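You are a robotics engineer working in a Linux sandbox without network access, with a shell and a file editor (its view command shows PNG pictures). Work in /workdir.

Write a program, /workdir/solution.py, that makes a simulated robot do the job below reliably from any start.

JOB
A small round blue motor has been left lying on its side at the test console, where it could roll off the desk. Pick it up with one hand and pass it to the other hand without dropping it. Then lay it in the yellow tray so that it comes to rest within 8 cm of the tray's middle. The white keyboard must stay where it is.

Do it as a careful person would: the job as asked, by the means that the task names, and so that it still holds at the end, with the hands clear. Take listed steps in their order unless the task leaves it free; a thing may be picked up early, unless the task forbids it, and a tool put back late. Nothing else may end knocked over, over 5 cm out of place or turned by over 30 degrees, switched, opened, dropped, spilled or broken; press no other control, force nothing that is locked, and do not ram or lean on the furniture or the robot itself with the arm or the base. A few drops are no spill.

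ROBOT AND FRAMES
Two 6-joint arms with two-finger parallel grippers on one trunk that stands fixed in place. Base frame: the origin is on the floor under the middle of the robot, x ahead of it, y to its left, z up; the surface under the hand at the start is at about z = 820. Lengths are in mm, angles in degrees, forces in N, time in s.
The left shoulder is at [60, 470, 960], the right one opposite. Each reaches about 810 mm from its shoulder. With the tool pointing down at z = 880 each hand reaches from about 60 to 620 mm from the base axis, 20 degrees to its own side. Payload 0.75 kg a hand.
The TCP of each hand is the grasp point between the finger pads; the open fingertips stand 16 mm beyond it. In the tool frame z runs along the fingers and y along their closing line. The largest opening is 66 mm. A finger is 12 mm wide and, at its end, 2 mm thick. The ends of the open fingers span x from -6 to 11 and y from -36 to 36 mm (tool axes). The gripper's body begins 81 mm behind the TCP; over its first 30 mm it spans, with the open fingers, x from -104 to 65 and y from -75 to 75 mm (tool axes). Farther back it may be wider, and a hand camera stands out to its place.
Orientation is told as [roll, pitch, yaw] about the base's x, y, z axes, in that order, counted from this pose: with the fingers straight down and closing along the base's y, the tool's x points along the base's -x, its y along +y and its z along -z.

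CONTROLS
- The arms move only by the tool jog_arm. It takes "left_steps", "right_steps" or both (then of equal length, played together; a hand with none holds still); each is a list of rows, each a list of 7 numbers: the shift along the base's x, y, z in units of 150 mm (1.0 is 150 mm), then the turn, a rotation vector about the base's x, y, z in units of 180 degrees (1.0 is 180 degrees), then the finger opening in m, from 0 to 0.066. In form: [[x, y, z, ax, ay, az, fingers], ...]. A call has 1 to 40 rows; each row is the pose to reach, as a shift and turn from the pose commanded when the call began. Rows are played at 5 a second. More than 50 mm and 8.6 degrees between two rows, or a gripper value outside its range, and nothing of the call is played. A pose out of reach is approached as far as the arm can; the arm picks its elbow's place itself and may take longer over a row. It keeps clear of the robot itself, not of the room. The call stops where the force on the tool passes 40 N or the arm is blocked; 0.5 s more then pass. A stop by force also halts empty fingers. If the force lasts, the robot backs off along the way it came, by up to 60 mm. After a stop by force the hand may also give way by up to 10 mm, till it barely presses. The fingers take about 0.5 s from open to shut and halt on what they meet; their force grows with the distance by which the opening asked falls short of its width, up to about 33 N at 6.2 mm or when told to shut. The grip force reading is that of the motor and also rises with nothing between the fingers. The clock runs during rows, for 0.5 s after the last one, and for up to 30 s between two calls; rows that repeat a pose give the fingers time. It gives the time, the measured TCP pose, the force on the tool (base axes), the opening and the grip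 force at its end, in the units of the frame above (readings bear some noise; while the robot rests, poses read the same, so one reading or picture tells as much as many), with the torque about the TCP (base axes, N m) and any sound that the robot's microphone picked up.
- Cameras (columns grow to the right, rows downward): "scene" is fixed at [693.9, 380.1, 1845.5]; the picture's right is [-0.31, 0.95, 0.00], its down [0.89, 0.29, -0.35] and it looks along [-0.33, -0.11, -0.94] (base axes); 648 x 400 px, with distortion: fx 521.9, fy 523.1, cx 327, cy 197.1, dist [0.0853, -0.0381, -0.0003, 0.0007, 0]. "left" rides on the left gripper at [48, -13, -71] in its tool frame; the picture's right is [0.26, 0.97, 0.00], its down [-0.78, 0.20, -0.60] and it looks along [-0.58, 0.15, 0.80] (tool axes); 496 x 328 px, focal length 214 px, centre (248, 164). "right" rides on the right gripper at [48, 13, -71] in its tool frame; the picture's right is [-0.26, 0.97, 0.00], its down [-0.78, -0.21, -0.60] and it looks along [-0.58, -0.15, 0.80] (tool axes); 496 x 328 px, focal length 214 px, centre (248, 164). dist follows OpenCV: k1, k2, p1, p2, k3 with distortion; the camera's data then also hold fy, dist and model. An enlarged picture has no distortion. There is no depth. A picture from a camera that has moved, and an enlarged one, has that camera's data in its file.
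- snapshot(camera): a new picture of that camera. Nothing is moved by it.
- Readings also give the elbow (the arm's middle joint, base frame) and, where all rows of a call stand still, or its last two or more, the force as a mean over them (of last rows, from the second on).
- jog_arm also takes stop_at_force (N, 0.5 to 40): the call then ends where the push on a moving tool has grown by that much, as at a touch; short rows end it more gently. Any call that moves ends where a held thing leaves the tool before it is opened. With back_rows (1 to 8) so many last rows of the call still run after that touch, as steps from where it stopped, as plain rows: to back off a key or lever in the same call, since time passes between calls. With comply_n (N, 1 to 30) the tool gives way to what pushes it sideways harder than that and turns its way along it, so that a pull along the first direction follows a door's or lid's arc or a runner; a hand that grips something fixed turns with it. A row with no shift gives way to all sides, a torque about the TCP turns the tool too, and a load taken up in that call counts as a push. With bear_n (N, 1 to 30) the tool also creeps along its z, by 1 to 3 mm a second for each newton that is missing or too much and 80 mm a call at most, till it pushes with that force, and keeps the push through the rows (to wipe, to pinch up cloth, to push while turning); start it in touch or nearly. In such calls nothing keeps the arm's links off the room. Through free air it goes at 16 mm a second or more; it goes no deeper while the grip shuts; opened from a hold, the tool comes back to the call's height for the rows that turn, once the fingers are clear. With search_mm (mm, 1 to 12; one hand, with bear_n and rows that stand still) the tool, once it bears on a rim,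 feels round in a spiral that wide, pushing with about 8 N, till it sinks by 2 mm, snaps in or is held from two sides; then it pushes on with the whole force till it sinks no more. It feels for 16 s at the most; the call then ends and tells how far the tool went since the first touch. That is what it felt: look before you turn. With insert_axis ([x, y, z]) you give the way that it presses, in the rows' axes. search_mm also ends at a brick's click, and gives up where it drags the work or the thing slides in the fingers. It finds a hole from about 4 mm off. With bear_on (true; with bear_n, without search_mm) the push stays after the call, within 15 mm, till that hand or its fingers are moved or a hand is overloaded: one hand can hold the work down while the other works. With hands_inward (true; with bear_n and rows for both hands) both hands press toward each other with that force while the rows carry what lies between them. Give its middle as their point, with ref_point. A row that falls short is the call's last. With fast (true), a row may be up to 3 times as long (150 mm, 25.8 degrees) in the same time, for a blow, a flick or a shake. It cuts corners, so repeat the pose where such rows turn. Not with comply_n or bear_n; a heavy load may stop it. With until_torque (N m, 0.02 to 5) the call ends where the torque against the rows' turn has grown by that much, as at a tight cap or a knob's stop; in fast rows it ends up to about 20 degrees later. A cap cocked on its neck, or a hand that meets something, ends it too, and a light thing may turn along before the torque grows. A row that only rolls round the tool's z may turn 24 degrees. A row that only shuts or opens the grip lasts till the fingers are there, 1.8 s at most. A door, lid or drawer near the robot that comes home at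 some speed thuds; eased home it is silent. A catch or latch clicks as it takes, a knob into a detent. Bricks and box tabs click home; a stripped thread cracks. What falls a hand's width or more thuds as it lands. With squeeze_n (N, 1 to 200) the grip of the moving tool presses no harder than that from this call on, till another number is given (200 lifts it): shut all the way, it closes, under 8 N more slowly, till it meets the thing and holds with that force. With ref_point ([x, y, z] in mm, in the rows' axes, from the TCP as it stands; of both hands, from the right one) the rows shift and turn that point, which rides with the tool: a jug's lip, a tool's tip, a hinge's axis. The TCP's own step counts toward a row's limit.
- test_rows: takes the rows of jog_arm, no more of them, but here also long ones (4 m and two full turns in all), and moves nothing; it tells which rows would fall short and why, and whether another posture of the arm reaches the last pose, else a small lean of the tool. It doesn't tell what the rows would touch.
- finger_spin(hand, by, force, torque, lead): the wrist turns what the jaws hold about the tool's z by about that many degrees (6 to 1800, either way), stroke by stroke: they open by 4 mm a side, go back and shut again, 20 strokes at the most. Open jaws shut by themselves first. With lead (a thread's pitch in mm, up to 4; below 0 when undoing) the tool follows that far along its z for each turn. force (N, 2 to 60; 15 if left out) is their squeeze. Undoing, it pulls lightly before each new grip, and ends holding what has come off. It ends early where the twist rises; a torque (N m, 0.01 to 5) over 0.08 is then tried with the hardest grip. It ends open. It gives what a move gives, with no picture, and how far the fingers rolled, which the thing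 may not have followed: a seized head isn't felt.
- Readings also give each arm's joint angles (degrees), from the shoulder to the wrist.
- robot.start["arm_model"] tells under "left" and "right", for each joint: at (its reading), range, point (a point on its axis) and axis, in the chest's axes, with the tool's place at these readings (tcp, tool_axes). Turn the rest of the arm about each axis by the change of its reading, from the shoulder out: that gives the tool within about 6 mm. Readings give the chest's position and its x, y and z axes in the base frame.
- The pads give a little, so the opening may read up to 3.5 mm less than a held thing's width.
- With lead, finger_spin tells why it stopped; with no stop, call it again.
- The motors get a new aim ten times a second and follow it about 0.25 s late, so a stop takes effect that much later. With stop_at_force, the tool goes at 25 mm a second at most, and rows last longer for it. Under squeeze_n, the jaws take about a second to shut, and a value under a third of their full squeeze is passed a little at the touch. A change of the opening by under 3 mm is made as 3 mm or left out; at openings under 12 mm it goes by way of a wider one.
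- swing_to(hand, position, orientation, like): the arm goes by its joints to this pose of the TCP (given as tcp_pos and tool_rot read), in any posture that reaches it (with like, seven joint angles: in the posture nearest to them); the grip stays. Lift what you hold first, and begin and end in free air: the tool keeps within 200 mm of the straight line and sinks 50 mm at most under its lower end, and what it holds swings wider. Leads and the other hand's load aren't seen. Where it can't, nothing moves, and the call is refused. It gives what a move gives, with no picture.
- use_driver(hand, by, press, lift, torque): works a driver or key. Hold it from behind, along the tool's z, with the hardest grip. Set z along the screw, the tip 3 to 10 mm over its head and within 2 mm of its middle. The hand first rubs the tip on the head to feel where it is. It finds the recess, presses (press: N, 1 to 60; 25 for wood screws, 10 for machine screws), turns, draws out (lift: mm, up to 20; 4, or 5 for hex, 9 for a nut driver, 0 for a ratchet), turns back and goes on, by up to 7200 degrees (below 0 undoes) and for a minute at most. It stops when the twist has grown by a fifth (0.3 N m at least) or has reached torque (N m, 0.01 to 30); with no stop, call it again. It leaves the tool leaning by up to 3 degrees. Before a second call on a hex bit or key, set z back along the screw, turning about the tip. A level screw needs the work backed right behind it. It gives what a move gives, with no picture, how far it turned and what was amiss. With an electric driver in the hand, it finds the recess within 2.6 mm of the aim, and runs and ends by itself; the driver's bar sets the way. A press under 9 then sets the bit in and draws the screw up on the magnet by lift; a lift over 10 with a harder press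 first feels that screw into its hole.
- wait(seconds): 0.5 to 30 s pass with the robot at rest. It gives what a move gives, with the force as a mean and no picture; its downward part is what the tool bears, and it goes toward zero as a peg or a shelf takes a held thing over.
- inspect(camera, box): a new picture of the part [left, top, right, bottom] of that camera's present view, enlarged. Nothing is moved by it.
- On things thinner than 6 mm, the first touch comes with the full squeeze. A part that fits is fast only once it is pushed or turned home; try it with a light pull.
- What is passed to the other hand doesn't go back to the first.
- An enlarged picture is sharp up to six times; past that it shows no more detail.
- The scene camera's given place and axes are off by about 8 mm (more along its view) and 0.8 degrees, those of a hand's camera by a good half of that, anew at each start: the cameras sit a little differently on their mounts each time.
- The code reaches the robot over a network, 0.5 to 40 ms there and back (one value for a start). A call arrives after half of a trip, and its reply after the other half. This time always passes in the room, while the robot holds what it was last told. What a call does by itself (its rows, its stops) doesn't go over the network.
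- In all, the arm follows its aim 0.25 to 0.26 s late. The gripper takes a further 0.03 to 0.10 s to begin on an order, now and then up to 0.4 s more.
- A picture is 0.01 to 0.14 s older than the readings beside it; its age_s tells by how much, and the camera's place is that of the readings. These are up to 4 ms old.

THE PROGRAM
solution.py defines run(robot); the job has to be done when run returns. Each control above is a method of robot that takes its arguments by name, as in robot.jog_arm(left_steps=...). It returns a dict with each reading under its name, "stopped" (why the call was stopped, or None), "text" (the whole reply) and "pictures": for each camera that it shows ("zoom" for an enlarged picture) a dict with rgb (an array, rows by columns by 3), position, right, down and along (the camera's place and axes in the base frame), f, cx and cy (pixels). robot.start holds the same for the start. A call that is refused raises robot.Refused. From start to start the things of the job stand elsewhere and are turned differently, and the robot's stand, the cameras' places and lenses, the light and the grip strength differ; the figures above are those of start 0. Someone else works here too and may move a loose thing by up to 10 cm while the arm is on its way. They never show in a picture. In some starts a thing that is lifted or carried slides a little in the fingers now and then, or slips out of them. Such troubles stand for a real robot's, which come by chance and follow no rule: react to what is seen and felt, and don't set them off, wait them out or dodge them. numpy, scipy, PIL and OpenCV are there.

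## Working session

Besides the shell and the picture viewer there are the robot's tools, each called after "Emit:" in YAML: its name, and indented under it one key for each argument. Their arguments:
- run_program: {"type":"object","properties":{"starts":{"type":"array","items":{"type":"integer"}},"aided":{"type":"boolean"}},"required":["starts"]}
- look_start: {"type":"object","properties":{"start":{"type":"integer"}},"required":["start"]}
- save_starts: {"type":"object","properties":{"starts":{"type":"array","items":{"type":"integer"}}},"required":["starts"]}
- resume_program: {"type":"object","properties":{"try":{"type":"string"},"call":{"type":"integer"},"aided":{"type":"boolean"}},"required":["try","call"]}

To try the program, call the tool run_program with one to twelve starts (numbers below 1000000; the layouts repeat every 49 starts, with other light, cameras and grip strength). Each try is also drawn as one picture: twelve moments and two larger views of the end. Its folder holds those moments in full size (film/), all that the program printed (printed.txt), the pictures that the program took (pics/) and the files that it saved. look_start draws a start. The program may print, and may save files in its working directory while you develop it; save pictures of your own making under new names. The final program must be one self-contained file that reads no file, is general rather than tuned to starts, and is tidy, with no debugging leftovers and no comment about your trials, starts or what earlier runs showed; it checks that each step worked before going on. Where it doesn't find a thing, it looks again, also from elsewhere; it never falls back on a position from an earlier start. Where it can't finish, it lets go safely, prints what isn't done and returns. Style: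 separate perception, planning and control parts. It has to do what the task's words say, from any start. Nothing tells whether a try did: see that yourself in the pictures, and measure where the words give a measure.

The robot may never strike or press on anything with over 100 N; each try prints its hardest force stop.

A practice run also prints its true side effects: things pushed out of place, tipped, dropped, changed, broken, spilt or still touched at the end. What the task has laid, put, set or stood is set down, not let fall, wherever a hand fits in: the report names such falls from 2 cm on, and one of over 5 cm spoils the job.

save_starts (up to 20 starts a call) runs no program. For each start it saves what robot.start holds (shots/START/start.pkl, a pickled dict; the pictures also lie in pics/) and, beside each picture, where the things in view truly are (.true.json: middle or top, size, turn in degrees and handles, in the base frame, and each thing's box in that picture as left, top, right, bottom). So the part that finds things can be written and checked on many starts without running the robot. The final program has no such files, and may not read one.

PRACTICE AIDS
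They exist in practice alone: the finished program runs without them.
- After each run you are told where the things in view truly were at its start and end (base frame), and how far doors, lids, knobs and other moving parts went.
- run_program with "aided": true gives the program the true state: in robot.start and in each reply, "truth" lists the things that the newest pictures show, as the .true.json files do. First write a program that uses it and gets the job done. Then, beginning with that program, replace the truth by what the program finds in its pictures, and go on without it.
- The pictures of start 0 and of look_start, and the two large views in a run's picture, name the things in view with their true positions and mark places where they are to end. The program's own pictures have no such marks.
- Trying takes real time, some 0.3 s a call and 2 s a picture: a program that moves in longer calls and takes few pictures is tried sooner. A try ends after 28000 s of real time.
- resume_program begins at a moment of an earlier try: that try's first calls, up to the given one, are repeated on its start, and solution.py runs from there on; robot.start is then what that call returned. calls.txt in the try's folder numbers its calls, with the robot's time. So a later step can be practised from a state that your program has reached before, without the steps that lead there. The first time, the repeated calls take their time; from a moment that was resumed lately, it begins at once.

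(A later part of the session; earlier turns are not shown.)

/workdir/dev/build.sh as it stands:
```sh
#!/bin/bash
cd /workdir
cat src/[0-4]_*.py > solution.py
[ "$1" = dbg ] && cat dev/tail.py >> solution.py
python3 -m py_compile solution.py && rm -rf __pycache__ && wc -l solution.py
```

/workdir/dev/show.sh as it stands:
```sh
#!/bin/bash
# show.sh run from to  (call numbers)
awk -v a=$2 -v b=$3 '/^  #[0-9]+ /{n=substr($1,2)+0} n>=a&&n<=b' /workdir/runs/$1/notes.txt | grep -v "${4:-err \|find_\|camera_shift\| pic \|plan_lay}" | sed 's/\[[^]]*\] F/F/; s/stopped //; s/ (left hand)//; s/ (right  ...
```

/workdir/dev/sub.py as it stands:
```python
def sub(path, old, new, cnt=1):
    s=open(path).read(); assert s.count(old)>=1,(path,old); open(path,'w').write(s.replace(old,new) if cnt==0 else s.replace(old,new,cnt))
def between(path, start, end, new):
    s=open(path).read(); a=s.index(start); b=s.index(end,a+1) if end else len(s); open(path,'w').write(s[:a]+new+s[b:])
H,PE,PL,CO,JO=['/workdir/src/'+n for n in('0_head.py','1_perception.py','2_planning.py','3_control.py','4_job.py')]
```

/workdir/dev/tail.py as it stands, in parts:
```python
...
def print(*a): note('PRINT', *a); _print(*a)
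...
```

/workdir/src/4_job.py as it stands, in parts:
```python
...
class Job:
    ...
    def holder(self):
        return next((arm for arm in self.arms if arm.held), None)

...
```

```bash
cd /workdir && W=190 dev/show.sh 027_start23 17 64 "camera_shift\|err \|find_key" | sed 's/hold  \[/H[/; s/small //' | cut -c1-150
```

```text
  #17 t25.4 l n1 [544.6,261.9,853.1] F[5.6,-1.,-0.2] w41.8 sh38.6 el73.5 
  #18 t28.6 l n13 [545.8,263.1,907.5] F[-12.1,4.1,-6.5] w41.8 sh38.5 el62.7 
PASS_OVER left right
  #19 pic s left [548.,235.,918.] y-93.0 t1 H[515.,26.,840.] y-1.0 t0
  find_motor_near -> M([543.2,239.7,909.1] yaw-95.9 tilt-6.3)
  held M([23.1,0.6,4.9] yaw0.4 tilt22.1) drift [-4.8,-16.8,-9.6]
  plan_lay -> (P([503.2,31.9,839.] z[4.6,2.3,-8.6]) 2.08)
  plan_lay -> (P([503.5,32.,841.8] z[5.8,1.6,-8.]) 1.07)
  plan_taker_grasp -> (G(e-1 a38 s0 d0.0 w66 sp15) P([503.5,32.,841.8] z[5.8,1.6,-8.]))
  plan_pass -> (P([559.4,51.6,912.6] z[0.7,-7.2,-6.9]) G(e-1 a38 s90 d0.0 w66 sp15))
 travel left P([559.4,51.6,912.6] z[0.7,-7.2,-6.9]) DB([515.3,38.7,820.] yaw-0.4 up[0.,0.]) 10
  #20 t34.0 l n21 [559.9,52.5,910.7] F[-11.3,6.6,-5.4] w41.8 sh48.7 el53.6 
 travel right P([517.1,-50.7,966.4] z[1.4,8.4,-5.2]) DB([515.3,38.7,820.] yaw-0.4 up[0.,0.]) 12
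  #21 t34.8 r n0 [270.3,-105.2,1074.8] F[4.,7.,3.9] w65.9 sh13.1 el70.1 
  #22 t40.3 r n25 [516.8,-51.3,966.5] F[4.3,2.4,-0.8] w65.9 sh33.7 el76.9 
  #23 pic s right [547.,45.,932.] y-140.0 t51 H[515.,26.,840.] y-1.0 t0
  find_motor_near -> M([563.4,40.,942.8] yaw-140.4 tilt6.5)
  plan_lay -> (P([503.2,31.9,839.] z[4.6,2.3,-8.6]) 2.08)
  plan_lay -> (P([503.5,32.,841.8] z[5.8,1.6,-8.]) 1.07)
  plan_taker_grasp -> (G(e-1 a38 s0 d0.0 w66 sp15) P([503.5,32.,841.8] z[5.8,1.6,-8.]))
  plan_pass -> (P([535.,33.,912.7] z[-0.,-7.2,-6.9]) G(e-1 a38 s90 d0.0 w66 sp15))
 travel left P([535.,33.,912.7] z[-0.,-7.2,-6.9]) DB([515.3,38.7,820.] yaw-0.4 up[0.,0.]) 10
  #24 t43.0 l n6 [535.3,32.3,914.3] F[8.5,-5.6,-3.5] w41.8 sh48.7 el52.9 
 travel right P([516.4,-67.6,1006.] z[1.2,8.,-5.8]) DB([515.3,38.7,820.] yaw-0.4 up[0.,0.]) 12
  #25 t44.9 r n7 [516.9,-67.2,1003.6] F[-2.,-0.9,-3.2] w65.9 sh30.5 el72.5 
  #26 pic s right [521.,27.,935.] y-146.0 t51 H[515.,26.,840.] y-1.0 t0
  find_motor_near -> M([531.3,22.3,951.8] yaw-138.8 tilt10.3)
CLOSE_IN right G(e-1 a38 s90 d0.0 w66 sp15) M([531.3,22.3,951.8] yaw-138.8 tilt10.3) 55.00
  #27 t49.9 r n19 [523.2,-28.9,988.3] F[-5.4,-3.,-3.8] w65.9 sh42.6 el53.3 
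  #28 pic s right [520.,27.,935.] y-146.0 t51 H[515.,26.,840.] y-1.0 t0
  find_motor_near -> M([530.4,24.7,949.7] yaw-141.0 tilt10.5)
  #29 pic s left [520.,27.,935.] y-146.0 t51 H[515.,26.,840.] y-1.0 t0
  find_motor_near -> M([513.5,23.,916.9] yaw-147.1 tilt-2.0)
  held M([23.3,0.5,4.9] yaw0.1 tilt24.4) drift [-4.8,-16.8,-9.6]
  plan_take -> G(e-1 a38 s90 d0.0 w66 sp14)
CLOSE_IN right G(e-1 a38 s90 d0.0 w66 sp14) M([530.4,24.7,949.7] yaw-141.0 tilt10.5) 0
  #30 t53.6 r n13 [524.7,16.7,954.9] F[7.6,3.9,0.2] w65.9 sh49.4 el47.1 
  #31 t55.1 r n5 [524.,16.8,952.9] F[3.9,3.,-0.6] w65.9 sh49.4 el47.4 
  #32 pic s right [521.,27.,935.] y-146.0 t51 H[515.,26.,840.] y-1.0 t0
  find_motor_near -> M([530.9,25.5,944.6] yaw-145.1 tilt9.3)
  #33 t57.2 r n6 [523.1,20.1,946.1] F[-13.8,-9.5,-3.7] w65.9 sh49.4 el48.2 
  #34 pic s right [521.,27.,936.] y-146.0 t51 H[515.,26.,840.] y-1.0 t0
  find_motor_near -> M([531.,25.,943.9] yaw-145.7 tilt9.4)
 grasp right M([531.,25.,943.9] yaw-145.7 tilt9.4)
  #35 t58.5 r n1 [523.5,20.,946.3] F[5.4,3.4,-1.7] w49.0 sh49.4 el48.2 
  #36 t59.4 r n1 [523.5,19.4,946.1] F[-9.7,-5.7,0.5] w44.3 sh49.4 el48.2 
  #37 t60.7 r n1 [523.6,19.4,946.4] F[-10.4,-6.3,-0.1] w44.3 sh49.4 el48.1 
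 release left
  #38 t61.4 l n1 [535.7,32.9,915.6] F[-3.6,2.6,-4.] w42.1 sh48.6 el52.9 
  #39 t62.3 l n1 [535.3,31.8,916.4] F[-1.5,1.6,-3.8] w46.1 sh48.6 el52.9 
  #40 t63.2 l n1 [535.3,31.8,916.6] F[9.9,-5.3,-1.] w54.0 sh48.6 el52.9 
LAY_DOWN right
 stand_clear left
  #41 t65.8 l n10 [515.9,60.5,956.4] F[9.5,-5.,-0.5] w54.0 sh48.4 el44.5 
  #42 t67.7 l n7 [516.1,60.5,1002.3] F[20.1,-10.6,4.8] w65.9 sh48.3 el36.1 
 travel left P([655.,322.6,1002.3] z[1.7,-6.8,-7.1]) DB([515.3,38.7,820.] yaw-0.4 up[0.,0.]) 25
  #43 t72.1 l n19 [654.7,322.4,1015.9] F[13.5,1.2,6.8] w65.9 sh47.7 el34.7 
  #44 pic s right [521.,27.,936.] y-146.0 t51 H[515.,26.,840.] y-1.0 t0
  find_motor_near -> M([532.1,23.5,946.4] yaw-150.8 tilt6.1)
  held M([-8.5,0.6,3.5] yaw1.3 tilt-29.0) drift [12.4,-14.8,0.]
  #45 pic s scene [521.,27.,936.] y-146.0 t51 H[515.,26.,840.] y-1.0 t0
  find_tray -> B([515.1,39.2,820.] yaw-0.8 up[0.,0.])
  #46 pic i scene [521.,27.,936.] y-146.0 t51 H[515.,26.,840.] y-1.0 t0
  find_motor_near -> M([530.7,43.3,941.9] yaw-144.3 tilt6.2)
  lined DB([515.4,18.7,820.] yaw-0.8 up[0.,0.]) drift [0.3,-20.6,0.]
  plan_lay -> (P([509.6,27.1,848.5] z[4.4,2.5,-8.6]) 2.41)
  plan_lay -> (P([504.8,14.6,849.] z[3.1,4.3,-8.5]) 4.59)
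 travel right P([505.7,15.5,903.9] z[2.7,3.9,-8.8]) DB([515.1,39.2,820.] yaw-0.8 up[0.,0.]) 12
  #47 t77.9 r n21 [506.3,15.8,908.3] F[-10.2,-9.8,-0.5] w43.9 sh49.3 el45.8 
  #48 pic s right [506.,22.,904.] y-114.0 t104 H[515.,26.,840.] y-1.0 t0
  find_motor_near -> M([509.5,25.4,908.5] yaw-116.9 tilt4.1)
  held M([-9.,1.2,4.5] yaw1.4 tilt-32.6) drift [0.3,-20.6,0.]
  #49 pic s scene [506.,22.,904.] y-114.0 t103 H[515.,26.,840.] y-1.0 t0
  find_tray -> B([515.6,39.,820.] yaw-0.5 up[0.,0.])
  #50 pic i scene [506.,22.,904.] y-114.0 t103 H[515.,26.,840.] y-1.0 t0
  find_motor_near -> M([510.3,42.6,910.] yaw-112.9 tilt4.9)
  lined DB([515.1,22.,820.] yaw-0.5 up[0.,0.]) drift [-0.5,-16.9,0.]
  plan_lay -> (P([509.7,33.3,848.3] z[5.,2.2,-8.4]) 2.62)
  plan_lay -> (P([504.3,22.6,848.6] z[4.,4.,-8.2]) 6.05)
 set_down right P([504.3,22.6,848.6] z[4.,4.,-8.2])
  #51 t83.6 r n20 [508.5,23.8,849.9] F[8.,9.,3.8] w43.6 sh48.7 el61.9 
  #52 t84.3 r n1 [508.4,23.8,850.] F[-4.4,-5.3,0.2] w43.6 sh48.6 el62.0 
  #53 pic s right [508.,33.,847.] y-124.0 t102 H[518.,31.,840.] y-1.0 t0
  find_motor_near -> M([515.9,32.9,852.7] yaw-130.6 tilt-5.2)
  held M([-11.,-0.6,5.] yaw3.9 tilt-32.4) drift [-0.5,-16.9,0.]
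  #54 pic s scene [508.,33.,847.] y-124.0 t102 H[518.,31.,840.] y-1.0 t0
  find_tray -> B([518.9,44.,820.] yaw-1.3 up[0.,0.])
  #55 pic i scene [508.,33.,847.] y-124.0 t102 H[518.,31.,840.] y-1.0 t0
  find_motor_near -> M([513.8,55.,856.] yaw-124.8 tilt-2.9)
  lined DB([521.8,22.5,820.] yaw-1.3 up[0.,0.]) drift [2.9,-21.5,0.]
 release right
  #56 t86.3 r n1 [508.2,23.6,850.2] F[-9.4,-10.6,0.3] w43.9 sh48.6 el61.9 
  #57 t87.6 r n1 [509.4,24.1,851.5] F[0.,-0.5,-1.6] w47.9 sh48.6 el61.8 
  #58 t88.5 r n1 [508.7,24.6,851.7] F[-2.3,-2.1,-2.] w54.0 sh48.6 el61.7 
 stand_clear right
  #59 t91.2 r n11 [504.2,26.,909.] F[0.1,1.2,-0.3] w54.0 sh48.3 el48.6 
  #60 t93.6 r n9 [503.6,25.3,1004.1] F[-5.1,-5.4,-1.] w65.9 sh47.5 el32.3 
 travel right P([349.9,128.4,1004.1] z[2.5,4.8,-8.4]) DB([518.9,44.,820.] yaw-1.3 up[0.,0.]) 25
  #61 t97.0 r n14 [349.4,128.4,1005.1] F[-2.3,-3.7,-3.6] w65.9 sh47.4 el32.2 
SURVEY
  #62 pic s scene [510.,32.,847.] y-125.0 t90 H[517.,32.,840.] y-1.0 t0
  find_tray -> B([517.,44.7,820.] yaw-0.9 up[0.,0.])
  find_lying_motor -> M([515.3,53.3,854.8] yaw-116.9 tilt0.0)
SURVEY
  #64 pic s scene [510.,32.,847.] y-125.0 t90 H[517.,32.,840.] y-1.0 t0
  find_tray -> B([516.9,44.7,820.] yaw-1.0 up[0.,0.])
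  find_lying_motor -> M([515.2,53.4,854.7] yaw-116.9 tilt0.0)
PRINT The motor lies 7 mm from the tray's middle.
PRINT Done: the motor has been picked up, passed and laid in the tray.
```

View /workdir/runs/027_start23/film.png

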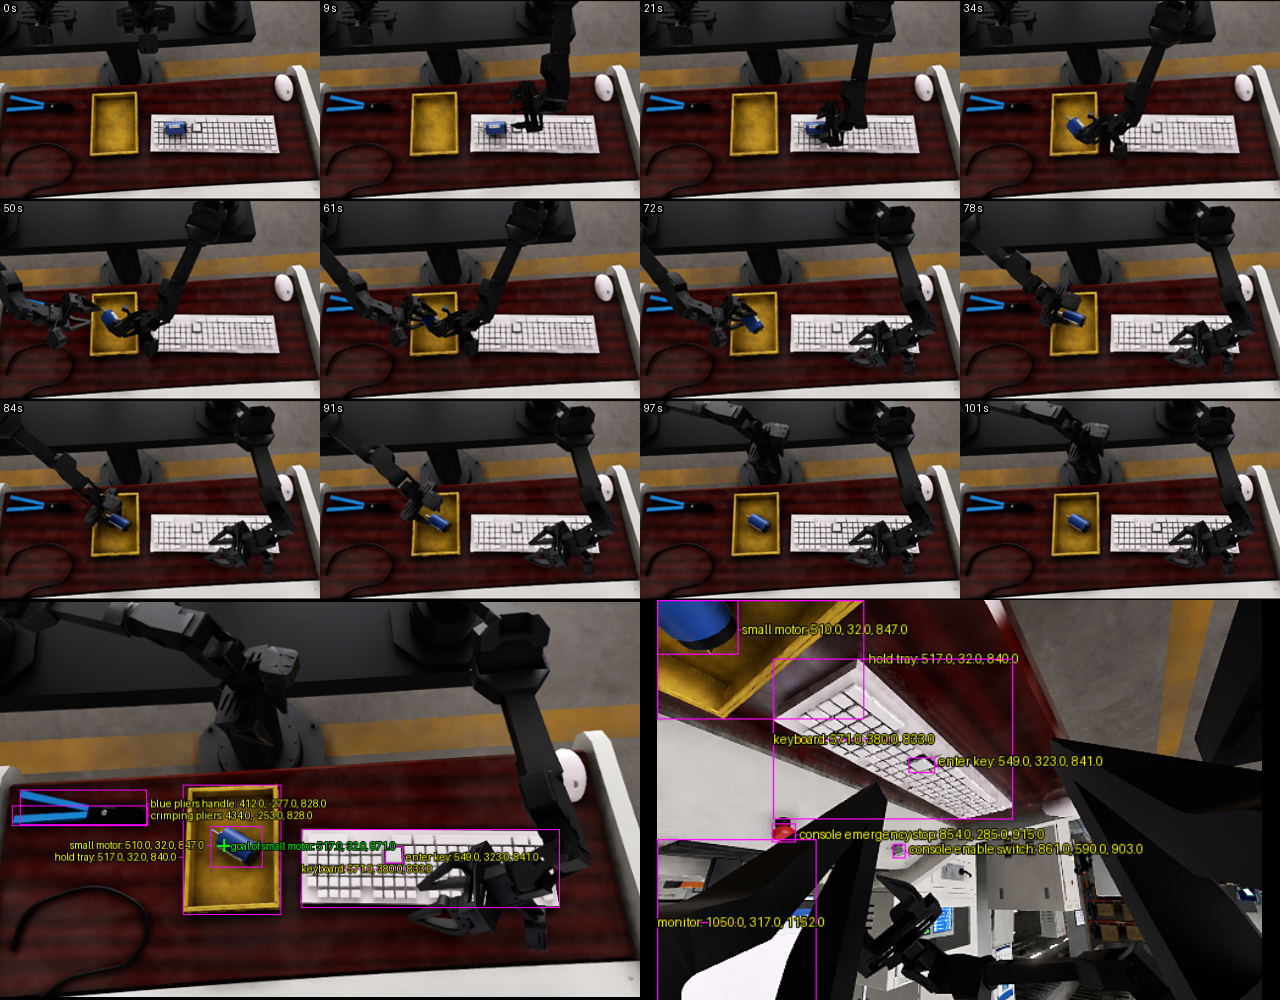

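```bash
cd /workdir && cat > /tmp/e.py <<'E'
import sys; sys.path.insert(0,'/workdir/dev')
from sub import *
between(JO,'        missing = "laid"','        if arm := self.holder():\n            print','''        if self.taker is None:
            print("Not done: the motor has not been passed to the other hand.")
        print("Not done: the motor has not been seen to rest near the middle of the tray.")
''')
E
python3 /tmp/e.py; dev/build.sh dbg; python3 -c "
print([49*k+L for k,L in zip((10000,2041,15000,317,8123,19999,4444,777,12345,6006,17171,999),(30,31,34,36,37,38,27,32,33,25,23,3))])"
```

```text
1542 solution.py
[490030, 100040, 735034, 15569, 398064, 979989, 217783, 38105, 604938, 294319, 841402, 48954]
```

Emit:
run_program:
  starts: [490030,100040,735034,15569,398064,979989,217783,38105,604938,294319,841402,48954]

```text
start 490030: the program ran to its end; ended at 95 s after 59 calls; force stops 0; side effects: none; picture: runs/028_start490030/film.png
truly, at the start (base frame, mm): small motor middle [619.0, 168.0, 863.0], turned -90.0 degrees; hold tray middle [494.0, -66.0, 840.0], turned 95.0 degrees; keyboard middle [640.0, 314.0, 833.0], turned -94.0 degrees; mouse middle [480.0, 604.0, 836.0], turned -90.0 degrees; blue pliers handle middle [481.0, -343.0, 828.0], turned to 0.0 degrees (shut 0.0, open 16.0); crimping pliers middle [503.0, -319.0, 828.0], turned 82.0 degrees
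truly, at the end (base frame, mm): small motor middle [506.0, -50.0, 847.0], turned -99.0 degrees; hold tray middle [494.0, -66.0, 840.0], turned 95.0 degrees; keyboard middle [640.0, 314.0, 833.0], turned -94.0 degrees; enter key middle [618.0, 257.0, 841.0], slid to -0.0 (shut 0.0, open 4.0); console emergency stop middle [904.0, 235.0, 915.0], slid to 0.0 (shut 0.0, open 8.0); stop button middle [915.0, 300.0, 896.0], slid to -0.0 (shut 0.0, open 4.0); start button middle [915.0, 355.0, 896.0], slid to -0.0 (shut 0.0, open 4.0); faster button middle [915.0, 410.0, 896.0], slid to -0.0 (shut 0.0, open 4.0); slower button middle [915.0, 465.0, 896.0], slid to -0.0 (shut 0.0, open 4.0); mouse middle [480.0, 604.0, 836.0], turned -90.0 degrees; crimping pliers middle [503.0, -319.0, 828.0], turned 82.0 degrees; blue pliers handle middle [481.0, -343.0, 828.0], turned to 0.0 degrees (shut 0.0, open 16.0)
truly, parts that move: blue pliers handle turns from 0 (shut) to 16 (open) degrees: 0 at the start, 0 to 0 on the way, 0 at the end; enter key slides from 0 (shut) to 4 (open) mm: -0 at the start, -0 to -0 on the way, -0 at the end; console emergency stop slides from 0 (shut) to 8 (open) mm: 0 at the start, 0 to 0 on the way, 0 at the end; stop button slides from 0 (shut) to 4 (open) mm: -0 at the start, -0 to -0 on the way, -0 at the end; start button slides from 0 (shut) to 4 (open) mm: -0 at the start, -0 to -0 on the way, -0 at the end; faster button slides from 0 (shut) to 4 (open) mm: -0 at the start, -0 to -0 on the way, -0 at the end; slower button slides from 0 (shut) to 4 (open) mm: -0 at the start, -0 to -0 on the way, -0 at the end; console enable switch turns from 0 (shut) to 90 (open) degrees: 90 at the start, 90 to 90 on the way, 90 at the end
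The motor lies 21 mm from the tray's middle.
Done: the motor has been picked up, passed and laid in the tray.

start 100040: the program ran to its end; ended at 104 s after 64 calls; force stops 0; side effects: none; picture: runs/028_start100040/film.png
truly, at the start (base frame, mm): small motor middle [619.0, 255.0, 863.0], turned -90.0 degrees; hold tray middle [543.0, 19.0, 840.0], turned -2.0 degrees; keyboard middle [640.0, 401.0, 833.0], turned -94.0 degrees; mouse middle [480.0, 691.0, 836.0], turned -90.0 degrees; blue pliers handle middle [481.0, -256.0, 828.0], turned to 0.0 degrees (shut 0.0, open 16.0); crimping pliers middle [503.0, -232.0, 828.0], turned 82.0 degrees
truly, at the end (base frame, mm): small motor middle [525.0, 30.0, 847.0], turned -147.0 degrees; hold tray middle [543.0, 19.0, 840.0], turned -2.0 degrees; keyboard middle [640.0, 401.0, 833.0], turned -94.0 degrees; enter key middle [618.0, 344.0, 841.0], slid to -0.0 (shut 0.0, open 4.0); console emergency stop middle [904.0, 285.0, 915.0], slid to 0.0 (shut 0.0, open 8.0); stop button middle [915.0, 350.0, 896.0], slid to -0.0 (shut 0.0, open 4.0); console enable switch middle [911.0, 590.0, 903.0], turned to 90.0 degrees (shut 0.0, open 90.0); mouse middle [480.0, 691.0, 836.0], turned -90.0 degrees; crimping pliers middle [503.0, -232.0, 828.0], turned 82.0 degrees; blue pliers handle middle [481.0, -256.0, 828.0], turned to 0.0 degrees (shut 0.0, open 16.0)
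truly, parts that move: blue pliers handle turns from 0 (shut) to 16 (open) degrees: 0 at the start, 0 to 0 on the way, 0 at the end; enter key slides from 0 (shut) to 4 (open) mm: -0 at the start, -0 to -0 on the way, -0 at the end; faster button slides from 0 (shut) to 4 (open) mm: -0 at the start, -0 to -0 on the way, -0 at the end; slower button slides from 0 (shut) to 4 (open) mm: -0 at the start, -0 to -0 on the way, -0 at the end; console enable switch turns from 0 (shut) to 90 (open) degrees: 90 at the start, 90 to 90 on the way, 90 at the end; console emergency stop slides from 0 (shut) to 8 (open) mm: 0 at the start, 0 to 0 on the way, 0 at the end; start button slides from 0 (shut) to 4 (open) mm: -0 at the start, -0 to -0 on the way, -0 at the end; stop button slides from 0 (shut) to 4 (open) mm: -0 at the start, -0 to -0 on the way, -0 at the end
The motor lies 23 mm from the tray's middle.
Done: the motor has been picked up, passed and laid in the tray.

start 735034: the program ran to its end; ended at 97 s after 57 calls; force stops 0; side effects: none; picture: runs/028_start735034/film.png
truly, at the start (base frame, mm): small motor middle [605.0, 184.0, 863.0], turned -90.0 degrees; hold tray middle [536.0, -42.0, 840.0], turned 18.0 degrees; keyboard middle [626.0, 330.0, 833.0], turned -94.0 degrees; mouse middle [466.0, 620.0, 836.0], turned -90.0 degrees; blue pliers handle middle [467.0, -327.0, 828.0], turned to 0.0 degrees (shut 0.0, open 16.0); crimping pliers middle [489.0, -303.0, 828.0], turned 82.0 degrees
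truly, at the end (base frame, mm): small motor middle [532.0, -32.0, 847.0], turned -147.0 degrees; hold tray middle [536.0, -42.0, 840.0], turned 18.0 degrees; keyboard middle [626.0, 330.0, 833.0], turned -94.0 degrees; enter key middle [604.0, 273.0, 841.0], slid to -0.0 (shut 0.0, open 4.0); console emergency stop middle [854.0, 235.0, 915.0], slid to 0.0 (shut 0.0, open 8.0); stop button middle [865.0, 300.0, 896.0], slid to -0.0 (shut 0.0, open 4.0); start button middle [865.0, 355.0, 896.0], slid to -0.0 (shut 0.0, open 4.0); faster button middle [865.0, 410.0, 896.0], slid to -0.0 (shut 0.0, open 4.0); slower button middle [865.0, 465.0, 896.0], slid to -0.0 (shut 0.0, open 4.0); console enable switch middle [861.0, 540.0, 903.0], turned to 90.0 degrees (shut 0.0, open 90.0); monitor middle [1050.0, 267.0, 1152.0], turned -90.0 degrees; mouse middle [466.0, 620.0, 836.0], turned -90.0 degrees; crimping pliers middle [489.0, -303.0, 828.0], turned 82.0 degrees; blue pliers handle middle [467.0, -327.0, 828.0], turned to 0.0 degrees (shut 0.0, open 16.0)
truly, parts that move: blue pliers handle turns from 0 (shut) to 16 (open) degrees: 0 at the start, 0 to 0 on the way, 0 at the end; enter key slides from 0 (shut) to 4 (open) mm: -0 at the start, -0 to -0 on the way, -0 at the end; console enable switch turns from 0 (shut) to 90 (open) degrees: 90 at the start, 90 to 90 on the way, 90 at the end; console emergency stop slides from 0 (shut) to 8 (open) mm: 0 at the start, 0 to 0 on the way, 0 at the end; stop button slides from 0 (shut) to 4 (open) mm: -0 at the start, -0 to -0 on the way, -0 at the end; start button slides from 0 (shut) to 4 (open) mm: -0 at the start, -0 to -0 on the way, -0 at the end; faster button slides from 0 (shut) to 4 (open) mm: -0 at the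 start, -0 to -0 on the way, -0 at the end; slower button slides from 0 (shut) to 4 (open) mm: -0 at the start, -0 to -0 on the way, -0 at the end
The motor lies 11 mm from the tray's middle.
Done: the motor has been picked up, passed and laid in the tray.

start 15569: the program ran to its end; ended at 93 s after 56 calls; force stops 0; side effects: none; picture: runs/028_start15569/film.png
truly, at the start (base frame, mm): small motor middle [650.0, 284.0, 863.0], turned -90.0 degrees; hold tray middle [528.0, 33.0, 840.0], turned -179.0 degrees; keyboard middle [671.0, 430.0, 833.0], turned -94.0 degrees; mouse middle [511.0, 720.0, 836.0], turned -90.0 degrees; blue pliers handle middle [512.0, -227.0, 828.0], turned to 0.0 degrees (shut 0.0, open 16.0); crimping pliers middle [534.0, -203.0, 828.0], turned 82.0 degrees
truly, at the end (base frame, mm): small motor middle [529.0, 29.0, 847.0], turned -120.0 degrees; hold tray middle [528.0, 33.0, 840.0], turned -179.0 degrees; keyboard middle [671.0, 430.0, 833.0], turned -94.0 degrees; enter key middle [649.0, 373.0, 841.0], slid to -0.0 (shut 0.0, open 4.0); console emergency stop middle [904.0, 335.0, 915.0], slid to 0.0 (shut 0.0, open 8.0); mouse middle [511.0, 720.0, 836.0], turned -90.0 degrees; crimping pliers middle [534.0, -203.0, 828.0], turned 82.0 degrees; blue pliers handle middle [512.0, -227.0, 828.0], turned to 0.0 degrees (shut 0.0, open 16.0)
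truly, parts that move: blue pliers handle turns from 0 (shut) to 16 (open) degrees: 0 at the start, 0 to 0 on the way, 0 at the end; enter key slides from 0 (shut) to 4 (open) mm: -0 at the start, -0 to -0 on the way, -0 at the end; faster button slides from 0 (shut) to 4 (open) mm: -0 at the start, -0 to -0 on the way, -0 at the end; slower button slides from 0 (shut) to 4 (open) mm: -0 at the start, -0 to -0 on the way, -0 at the end; console enable switch turns from 0 (shut) to 90 (open) degrees: 90 at the start, 90 to 90 on the way, 90 at the end; console emergency stop slides from 0 (shut) to 8 (open) mm: 0 at the start, 0 to 0 on the way, 0 at the end; start button slides from 0 (shut) to 4 (open) mm: -0 at the start, -0 to -0 on the way, -0 at the end; stop button slides from 0 (shut) to 4 (open) mm: -0 at the start, -0 to -0 on the way, -0 at the end
The motor lies 4 mm from the tray's middle.
Done: the motor has been picked up, passed and laid in the tray.

start 398064: the program ran to its end; ended at 105 s after 62 calls; force stops 0; side effects: none; picture: runs/028_start398064/film.png
truly, at the start (base frame, mm): small motor middle [600.0, 284.0, 863.0], turned -90.0 degrees; hold tray middle [501.0, 80.0, 840.0], turned -172.0 degrees; keyboard middle [621.0, 430.0, 833.0], turned -94.0 degrees; blue pliers handle middle [462.0, -227.0, 828.0], turned to 0.0 degrees (shut 0.0, open 16.0); crimping pliers middle [484.0, -203.0, 828.0], turned 82.0 degrees; mouse middle [461.0, 720.0, 836.0], turned -90.0 degrees; signal lead middle [721.0, -221.0, 851.0]
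truly, at the end (base frame, mm): small motor middle [510.0, 81.0, 847.0], turned -125.0 degrees; hold tray middle [501.0, 80.0, 840.0], turned -172.0 degrees; keyboard middle [621.0, 430.0, 833.0], turned -94.0 degrees; enter key middle [599.0, 373.0, 841.0], slid to -0.0 (shut 0.0, open 4.0); console emergency stop middle [854.0, 335.0, 915.0], slid to 0.0 (shut 0.0, open 8.0); stop button middle [865.0, 400.0, 896.0], slid to -0.0 (shut 0.0, open 4.0); start button middle [865.0, 455.0, 896.0], slid to -0.0 (shut 0.0, open 4.0); faster button middle [865.0, 510.0, 896.0], slid to -0.0 (shut 0.0, open 4.0); console enable switch middle [861.0, 640.0, 903.0], turned to 90.0 degrees (shut 0.0, open 90.0); mouse middle [461.0, 720.0, 836.0], turned -90.0 degrees
truly, parts that move: blue pliers handle turns from 0 (shut) to 16 (open) degrees: 0 at the start, 0 to 0 on the way, 0 at the end; enter key slides from 0 (shut) to 4 (open) mm: -0 at the start, -0 to -0 on the way, -0 at the end; faster button slides from 0 (shut) to 4 (open) mm: -0 at the start, -0 to -0 on the way, -0 at the end; console emergency stop slides from 0 (shut) to 8 (open) mm: 0 at the start, 0 to 0 on the way, 0 at the end; stop button slides from 0 (shut) to 4 (open) mm: -0 at the start, -0 to -0 on the way, -0 at the end; start button slides from 0 (shut) to 4 (open) mm: -0 at the start, -0 to -0 on the way, -0 at the end; console enable switch turns from 0 (shut) to 90 (open) degrees: 90 at the start, 90 to 90 on the way, 90 at the end
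The motor lies 12 mm from the tray's middle.
Done: the motor has been picked up, passed and laid in the tray.

start 979989: the program ran to its end; ended at 93 s after 57 calls; force stops 0; side effects: none; picture: runs/028_start979989/film.png
truly, at the start (base frame, mm): small motor middle [597.0, 184.0, 863.0], turned -90.0 degrees; hold tray middle [582.0, -63.0, 840.0], turned 175.0 degrees; keyboard middle [618.0, 330.0, 833.0], turned -94.0 degrees; mouse middle [458.0, 620.0, 836.0], turned -90.0 degrees; blue pliers handle middle [459.0, -327.0, 828.0], turned to 0.0 degrees (shut 0.0, open 16.0); crimping pliers middle [481.0, -303.0, 828.0], turned 82.0 degrees; signal lead middle [721.0, -321.0, 851.0]
truly, at the end (base frame, mm): small motor middle [578.0, -50.0, 847.0], turned -161.0 degrees; hold tray middle [582.0, -63.0, 840.0], turned 175.0 degrees; keyboard middle [618.0, 330.0, 833.0], turned -94.0 degrees; enter key middle [596.0, 273.0, 841.0], slid to -0.0 (shut 0.0, open 4.0); console emergency stop middle [854.0, 235.0, 915.0], slid to 0.0 (shut 0.0, open 8.0); stop button middle [864.0, 300.0, 896.0], slid to -0.0 (shut 0.0, open 4.0); start button middle [864.0, 355.0, 896.0], slid to -0.0 (shut 0.0, open 4.0); faster button middle [864.0, 410.0, 896.0], slid to -0.0 (shut 0.0, open 4.0); slower button middle [864.0, 465.0, 896.0], slid to -0.0 (shut 0.0, open 4.0); console enable switch middle [861.0, 540.0, 903.0], turned to 90.0 degrees (shut 0.0, open 90.0); monitor middle [1050.0, 268.0, 1152.0], turned -90.0 degrees; mouse middle [458.0, 620.0, 836.0], turned -90.0 degrees; crimping pliers middle [481.0, -303.0, 828.0], turned 82.0 degrees; blue pliers handle middle [459.0, -327.0, 828.0], turned to 0.0 degrees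 (shut 0.0, open 16.0); monitor cable middle [1093.0, 507.0, 940.0]
truly, parts that move: blue pliers handle turns from 0 (shut) to 16 (open) degrees: 0 at the start, 0 to 0 on the way, 0 at the end; enter key slides from 0 (shut) to 4 (open) mm: -0 at the start, -0 to -0 on the way, -0 at the end; console emergency stop slides from 0 (shut) to 8 (open) mm: 0 at the start, 0 to 0 on the way, 0 at the end; stop button slides from 0 (shut) to 4 (open) mm: -0 at the start, -0 to -0 on the way, -0 at the end; start button slides from 0 (shut) to 4 (open) mm: -0 at the start, -0 to -0 on the way, -0 at the end; faster button slides from 0 (shut) to 4 (open) mm: -0 at the start, -0 to -0 on the way, -0 at the end; slower button slides from 0 (shut) to 4 (open) mm: -0 at the start, -0 to -0 on the way, -0 at the end; console enable switch turns from 0 (shut) to 90 (open) degrees: 90 at the start, 90 to 90 on the way, 90 at the end
The motor lies 14 mm from the tray's middle.
Done: the motor has been picked up, passed and laid in the tray.

start 217783: the program ran to its end; ended at 100 s after 59 calls; force stops 0; side effects: none; picture: runs/028_start217783/film.png
truly, at the start (base frame, mm): small motor middle [664.0, 184.0, 863.0], turned -90.0 degrees; hold tray middle [639.0, -45.0, 840.0], turned -161.0 degrees; keyboard middle [685.0, 330.0, 833.0], turned -94.0 degrees; mouse middle [525.0, 620.0, 836.0], turned -90.0 degrees; blue pliers handle middle [526.0, -327.0, 828.0], turned to 0.0 degrees (shut 0.0, open 16.0); crimping pliers middle [548.0, -303.0, 828.0], turned 82.0 degrees
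truly, at the end (base frame, mm): small motor middle [615.0, -47.0, 847.0], turned -155.0 degrees; hold tray middle [639.0, -45.0, 840.0], turned -161.0 degrees; keyboard middle [685.0, 330.0, 833.0], turned -94.0 degrees; enter key middle [663.0, 273.0, 841.0], slid to -0.0 (shut 0.0, open 4.0); console emergency stop middle [904.0, 235.0, 915.0], slid to 0.0 (shut 0.0, open 8.0); stop button middle [915.0, 300.0, 896.0], slid to -0.0 (shut 0.0, open 4.0); start button middle [915.0, 355.0, 896.0], slid to -0.0 (shut 0.0, open 4.0); faster button middle [915.0, 410.0, 896.0], slid to -0.0 (shut 0.0, open 4.0); mouse middle [525.0, 620.0, 836.0], turned -90.0 degrees; crimping pliers middle [548.0, -303.0, 828.0], turned 82.0 degrees; monitor middle [1100.0, 267.0, 1152.0], turned -90.0 degrees; blue pliers handle middle [526.0, -327.0, 828.0], turned to 0.0 degrees (shut 0.0, open 16.0)
truly, parts that move: blue pliers handle turns from 0 (shut) to 16 (open) degrees: 0 at the start, 0 to 0 on the way, 0 at the end; enter key slides from 0 (shut) to 4 (open) mm: -0 at the start, -0 to -0 on the way, -0 at the end; console emergency stop slides from 0 (shut) to 8 (open) mm: 0 at the start, 0 to 0 on the way, 0 at the end; stop button slides from 0 (shut) to 4 (open) mm: -0 at the start, -0 to -0 on the way, -0 at the end; start button slides from 0 (shut) to 4 (open) mm: -0 at the start, -0 to -0 on the way, -0 at the end; faster button slides from 0 (shut) to 4 (open) mm: -0 at the start, -0 to -0 on the way, -0 at the end; console enable switch turns from 0 (shut) to 90 (open) degrees: 90 at the start, 90 to 90 on the way, 90 at the end
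The motor lies 22 mm from the tray's middle.
Done: the motor has been picked up, passed and laid in the tray.

start 38105: the program ran to its end; ended at 100 s after 58 calls; force stops 0; side effects: none; picture: runs/028_start38105/film.png
truly, at the start (base frame, mm): small motor middle [669.0, 208.0, 863.0], turned -90.0 degrees; hold tray middle [600.0, -14.0, 840.0], turned -171.0 degrees; keyboard middle [690.0, 354.0, 833.0], turned -94.0 degrees; mouse middle [530.0, 644.0, 836.0], turned -90.0 degrees; blue pliers handle middle [531.0, -303.0, 828.0], turned to 0.0 degrees (shut 0.0, open 16.0); crimping pliers middle [553.0, -279.0, 828.0], turned 82.0 degrees
truly, at the end (base frame, mm): small motor middle [598.0, -9.0, 847.0], turned -132.0 degrees; hold tray middle [600.0, -14.0, 840.0], turned -171.0 degrees; keyboard middle [690.0, 354.0, 833.0], turned -94.0 degrees; enter key middle [668.0, 297.0, 841.0], slid to -0.0 (shut 0.0, open 4.0); console emergency stop middle [954.0, 285.0, 915.0], slid to 0.0 (shut 0.0, open 8.0); stop button middle [965.0, 350.0, 896.0], slid to -0.0 (shut 0.0, open 4.0); start button middle [965.0, 405.0, 896.0], slid to -0.0 (shut 0.0, open 4.0); console enable switch middle [961.0, 590.0, 903.0], turned to 90.0 degrees (shut 0.0, open 90.0); mouse middle [530.0, 644.0, 836.0], turned -90.0 degrees
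truly, parts that move: blue pliers handle turns from 0 (shut) to 16 (open) degrees: 0 at the start, 0 to 0 on the way, 0 at the end; enter key slides from 0 (shut) to 4 (open) mm: -0 at the start, -0 to -0 on the way, -0 at the end; console enable switch turns from 0 (shut) to 90 (open) degrees: 90 at the start, 90 to 90 on the way, 90 at the end; console emergency stop slides from 0 (shut) to 8 (open) mm: 0 at the start, 0 to 0 on the way, 0 at the end; stop button slides from 0 (shut) to 4 (open) mm: -0 at the start, -0 to -0 on the way, -0 at the end; start button slides from 0 (shut) to 4 (open) mm: -0 at the start, -0 to -0 on the way, -0 at the end
The motor lies 8 mm from the tray's middle.
Done: the motor has been picked up, passed and laid in the tray.

start 604938: the program ran to its end; ended at 88 s after 53 calls; force stops 0; side effects: none; picture: runs/028_start604938/film.png
truly, at the start (base frame, mm): small motor middle [702.0, 184.0, 863.0], turned -90.0 degrees; hold tray middle [534.0, -22.0, 840.0], turned -1.0 degrees; keyboard middle [723.0, 330.0, 833.0], turned -94.0 degrees; mouse middle [563.0, 620.0, 836.0], turned -90.0 degrees; blue pliers handle middle [564.0, -327.0, 828.0], turned to 0.0 degrees (shut 0.0, open 16.0); crimping pliers middle [586.0, -303.0, 828.0], turned 82.0 degrees
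truly, at the end (base frame, mm): small motor middle [534.0, -17.0, 847.0], turned -140.0 degrees; hold tray middle [534.0, -22.0, 840.0], turned -1.0 degrees; keyboard middle [723.0, 330.0, 833.0], turned -94.0 degrees; enter key middle [701.0, 273.0, 841.0], slid to -0.0 (shut 0.0, open 4.0); start button middle [964.0, 355.0, 896.0], slid to -0.0 (shut 0.0, open 4.0); faster button middle [964.0, 410.0, 896.0], slid to -0.0 (shut 0.0, open 4.0); console enable switch middle [961.0, 540.0, 903.0], turned to 90.0 degrees (shut 0.0, open 90.0); mouse middle [563.0, 620.0, 836.0], turned -90.0 degrees
truly, parts that move: blue pliers handle turns from 0 (shut) to 16 (open) degrees: 0 at the start, 0 to 0 on the way, 0 at the end; enter key slides from 0 (shut) to 4 (open) mm: -0 at the start, -0 to -0 on the way, -0 at the end; console enable switch turns from 0 (shut) to 90 (open) degrees: 90 at the start, 90 to 90 on the way, 90 at the end; stop button slides from 0 (shut) to 4 (open) mm: -0 at the start, -0 to -0 on the way, -0 at the end; slower button slides from 0 (shut) to 4 (open) mm: -0 at the start, -0 to -0 on the way, -0 at the end; console emergency stop slides from 0 (shut) to 8 (open) mm: 0 at the start, 0 to 0 on the way, 0 at the end; start button slides from 0 (shut) to 4 (open) mm: -0 at the start, -0 to -0 on the way, -0 at the end; faster button slides from 0 (shut) to 4 (open) mm: -0 at the start, -0 to -0 on the way, -0 at the end
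The motor lies 5 mm from the tray's middle.
Done: the motor has been picked up, passed and laid in the tray.

start 294319: the program ran to its end; ended at 100 s after 60 calls; force stops 1, the hardest at 40 N; side effects: none; picture: runs/028_start294319/film.png
truly, at the start (base frame, mm): small motor middle [642.0, 284.0, 863.0], turned -90.0 degrees; hold tray middle [607.0, 55.0, 840.0], turned 81.0 degrees; keyboard middle [663.0, 430.0, 833.0], turned -94.0 degrees; blue pliers handle middle [504.0, -227.0, 828.0], turned to 0.0 degrees (shut 0.0, open 16.0); crimping pliers middle [526.0, -203.0, 828.0], turned 82.0 degrees; mouse middle [503.0, 720.0, 836.0], turned -90.0 degrees
truly, at the end (base frame, mm): small motor middle [594.0, 29.0, 847.0], turned -142.0 degrees; hold tray middle [607.0, 55.0, 840.0], turned 81.0 degrees; keyboard middle [663.0, 430.0, 833.0], turned -94.0 degrees; enter key middle [641.0, 373.0, 841.0], slid to -0.0 (shut 0.0, open 4.0); console emergency stop middle [904.0, 335.0, 915.0], slid to 0.0 (shut 0.0, open 8.0); stop button middle [915.0, 400.0, 896.0], slid to -0.0 (shut 0.0, open 4.0); start button middle [915.0, 455.0, 896.0], slid to -0.0 (shut 0.0, open 4.0); faster button middle [915.0, 510.0, 896.0], slid to -0.0 (shut 0.0, open 4.0); slower button middle [915.0, 565.0, 896.0], slid to -0.0 (shut 0.0, open 4.0); console enable switch middle [911.0, 640.0, 903.0], turned to 90.0 degrees (shut 0.0, open 90.0); mouse middle [503.0, 720.0, 836.0], turned -90.0 degrees; crimping pliers middle [526.0, -203.0, 828.0], turned 82.0 degrees; blue pliers handle middle [504.0, -227.0, 828.0], turned to 0.0 degrees (shut 0.0, open 16.0)
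truly, parts that move: blue pliers handle turns from 0 (shut) to 16 (open) degrees: 0 at the start, 0 to 0 on the way, 0 at the end; enter key slides from 0 (shut) to 4 (open) mm: -0 at the start, -0 to -0 on the way, -0 at the end; start button slides from 0 (shut) to 4 (open) mm: -0 at the start, -0 to -0 on the way, -0 at the end; faster button slides from 0 (shut) to 4 (open) mm: -0 at the start, -0 to -0 on the way, -0 at the end; slower button slides from 0 (shut) to 4 (open) mm: -0 at the start, -0 to -0 on the way, -0 at the end; console enable switch turns from 0 (shut) to 90 (open) degrees: 90 at the start, 90 to 90 on the way, 90 at the end; console emergency stop slides from 0 (shut) to 8 (open) mm: 0 at the start, 0 to 0 on the way, 0 at the end; stop button slides from 0 (shut) to 4 (open) mm: -0 at the start, -0 to -0 on the way, -0 at the end
The motor lies 29 mm from the tray's middle.
Done: the motor has been picked up, passed and laid in the tray.

start 841402: the program ran to its end; ended at 105 s after 64 calls; force stops 0; side effects: none; picture: runs/028_start841402/film.png
truly, at the start (base frame, mm): small motor middle [550.0, 234.0, 863.0], turned -90.0 degrees; hold tray middle [515.0, 26.0, 840.0], turned -1.0 degrees; keyboard middle [571.0, 380.0, 833.0], turned -94.0 degrees; mouse middle [411.0, 670.0, 836.0], turned -90.0 degrees; crimping pliers middle [434.0, -253.0, 828.0], turned 82.0 degrees; blue pliers handle middle [412.0, -277.0, 828.0], turned to 0.0 degrees (shut 0.0, open 16.0); signal lead middle [721.0, -271.0, 851.0]
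truly, at the end (base frame, mm): small motor middle [516.0, 34.0, 847.0], turned -138.0 degrees; hold tray middle [515.0, 26.0, 840.0], turned -1.0 degrees; keyboard middle [571.0, 380.0, 833.0], turned -94.0 degrees; enter key middle [549.0, 323.0, 841.0], slid to -0.0 (shut 0.0, open 4.0); start button middle [864.0, 405.0, 896.0], slid to -0.0 (shut 0.0, open 4.0); console enable switch middle [861.0, 590.0, 903.0], turned to 90.0 degrees (shut 0.0, open 90.0); monitor middle [1050.0, 318.0, 1152.0], turned -90.0 degrees; crimping pliers middle [434.0, -253.0, 828.0], turned 82.0 degrees
truly, parts that move: blue pliers handle turns from 0 (shut) to 16 (open) degrees: 0 at the start, 0 to 0 on the way, 0 at the end; enter key slides from 0 (shut) to 4 (open) mm: -0 at the start, -0 to -0 on the way, -0 at the end; console enable switch turns from 0 (shut) to 90 (open) degrees: 90 at the start, 90 to 90 on the way, 90 at the end; console emergency stop slides from 0 (shut) to 8 (open) mm: 0 at the start, 0 to 0 on the way, 0 at the end; stop button slides from 0 (shut) to 4 (open) mm: -0 at the start, -0 to -0 on the way, -0 at the end; start button slides from 0 (shut) to 4 (open) mm: -0 at the start, -0 to -0 on the way, -0 at the end; faster button slides from 0 (shut) to 4 (open) mm: -0 at the start, -0 to -0 on the way, -0 at the end; slower button slides from 0 (shut) to 4 (open) mm: -0 at the start, -0 to -0 on the way, -0 at the end
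The motor lies 10 mm from the tray's middle.
Done: the motor has been picked up, passed and laid in the tray.

start 48954: the program ran to its end; ended at 99 s after 60 calls; force stops 0; side effects: none; picture: runs/028_start48954/film.png
truly, at the start (base frame, mm): small motor middle [610.0, 284.0, 863.0], turned -90.0 degrees; hold tray middle [608.0, 39.0, 840.0], turned 11.0 degrees; keyboard middle [631.0, 430.0, 833.0], turned -94.0 degrees; blue pliers handle middle [472.0, -227.0, 828.0], turned to 0.0 degrees (shut 0.0, open 16.0); crimping pliers middle [494.0, -203.0, 828.0], turned 82.0 degrees; enter key middle [609.0, 373.0, 841.0], slid to -0.0 (shut 0.0, open 4.0)
truly, at the end (base frame, mm): small motor middle [601.0, 27.0, 847.0], turned -133.0 degrees; hold tray middle [607.0, 38.0, 840.0], turned 11.0 degrees; keyboard middle [631.0, 430.0, 833.0], turned -94.0 degrees; enter key middle [609.0, 373.0, 841.0], slid to -0.0 (shut 0.0, open 4.0); console emergency stop middle [854.0, 335.0, 915.0], slid to 0.0 (shut 0.0, open 8.0); stop button middle [864.0, 400.0, 896.0], slid to -0.0 (shut 0.0, open 4.0); start button middle [864.0, 455.0, 896.0], slid to -0.0 (shut 0.0, open 4.0); faster button middle [864.0, 510.0, 896.0], slid to -0.0 (shut 0.0, open 4.0); slower button middle [864.0, 565.0, 896.0], slid to -0.0 (shut 0.0, open 4.0); console enable switch middle [861.0, 640.0, 903.0], turned to 90.0 degrees (shut 0.0, open 90.0); monitor middle [1050.0, 368.0, 1152.0], turned -90.0 degrees; crimping pliers middle [494.0, -203.0, 828.0], turned 82.0 degrees; blue pliers handle middle [472.0, -227.0, 828.0], turned to 0.0 degrees (shut 0.0, open 16.0); mouse middle [471.0, 720.0, 836.0], turned -90.0 degrees
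truly, parts that move: blue pliers handle turns from 0 (shut) to 16 (open) degrees: 0 at the start, 0 to 0 on the way, 0 at the end; enter key slides from 0 (shut) to 4 (open) mm: -0 at the start, -0 to -0 on the way, -0 at the end; console emergency stop slides from 0 (shut) to 8 (open) mm: 0 at the start, 0 to 0 on the way, 0 at the end; stop button slides from 0 (shut) to 4 (open) mm: -0 at the start, -0 to -0 on the way, -0 at the end; start button slides from 0 (shut) to 4 (open) mm: -0 at the start, -0 to -0 on the way, -0 at the end; faster button slides from 0 (shut) to 4 (open) mm: -0 at the start, -0 to -0 on the way, -0 at the end; slower button slides from 0 (shut) to 4 (open) mm: -0 at the start, -0 to -0 on the way, -0 at the end; console enable switch turns from 0 (shut) to 90 (open) degrees: 90 at the start, 90 to 90 on the way, 90 at the end
The motor lies 12 mm from the tray's middle.
Done: the motor has been picked up, passed and laid in the tray.
```

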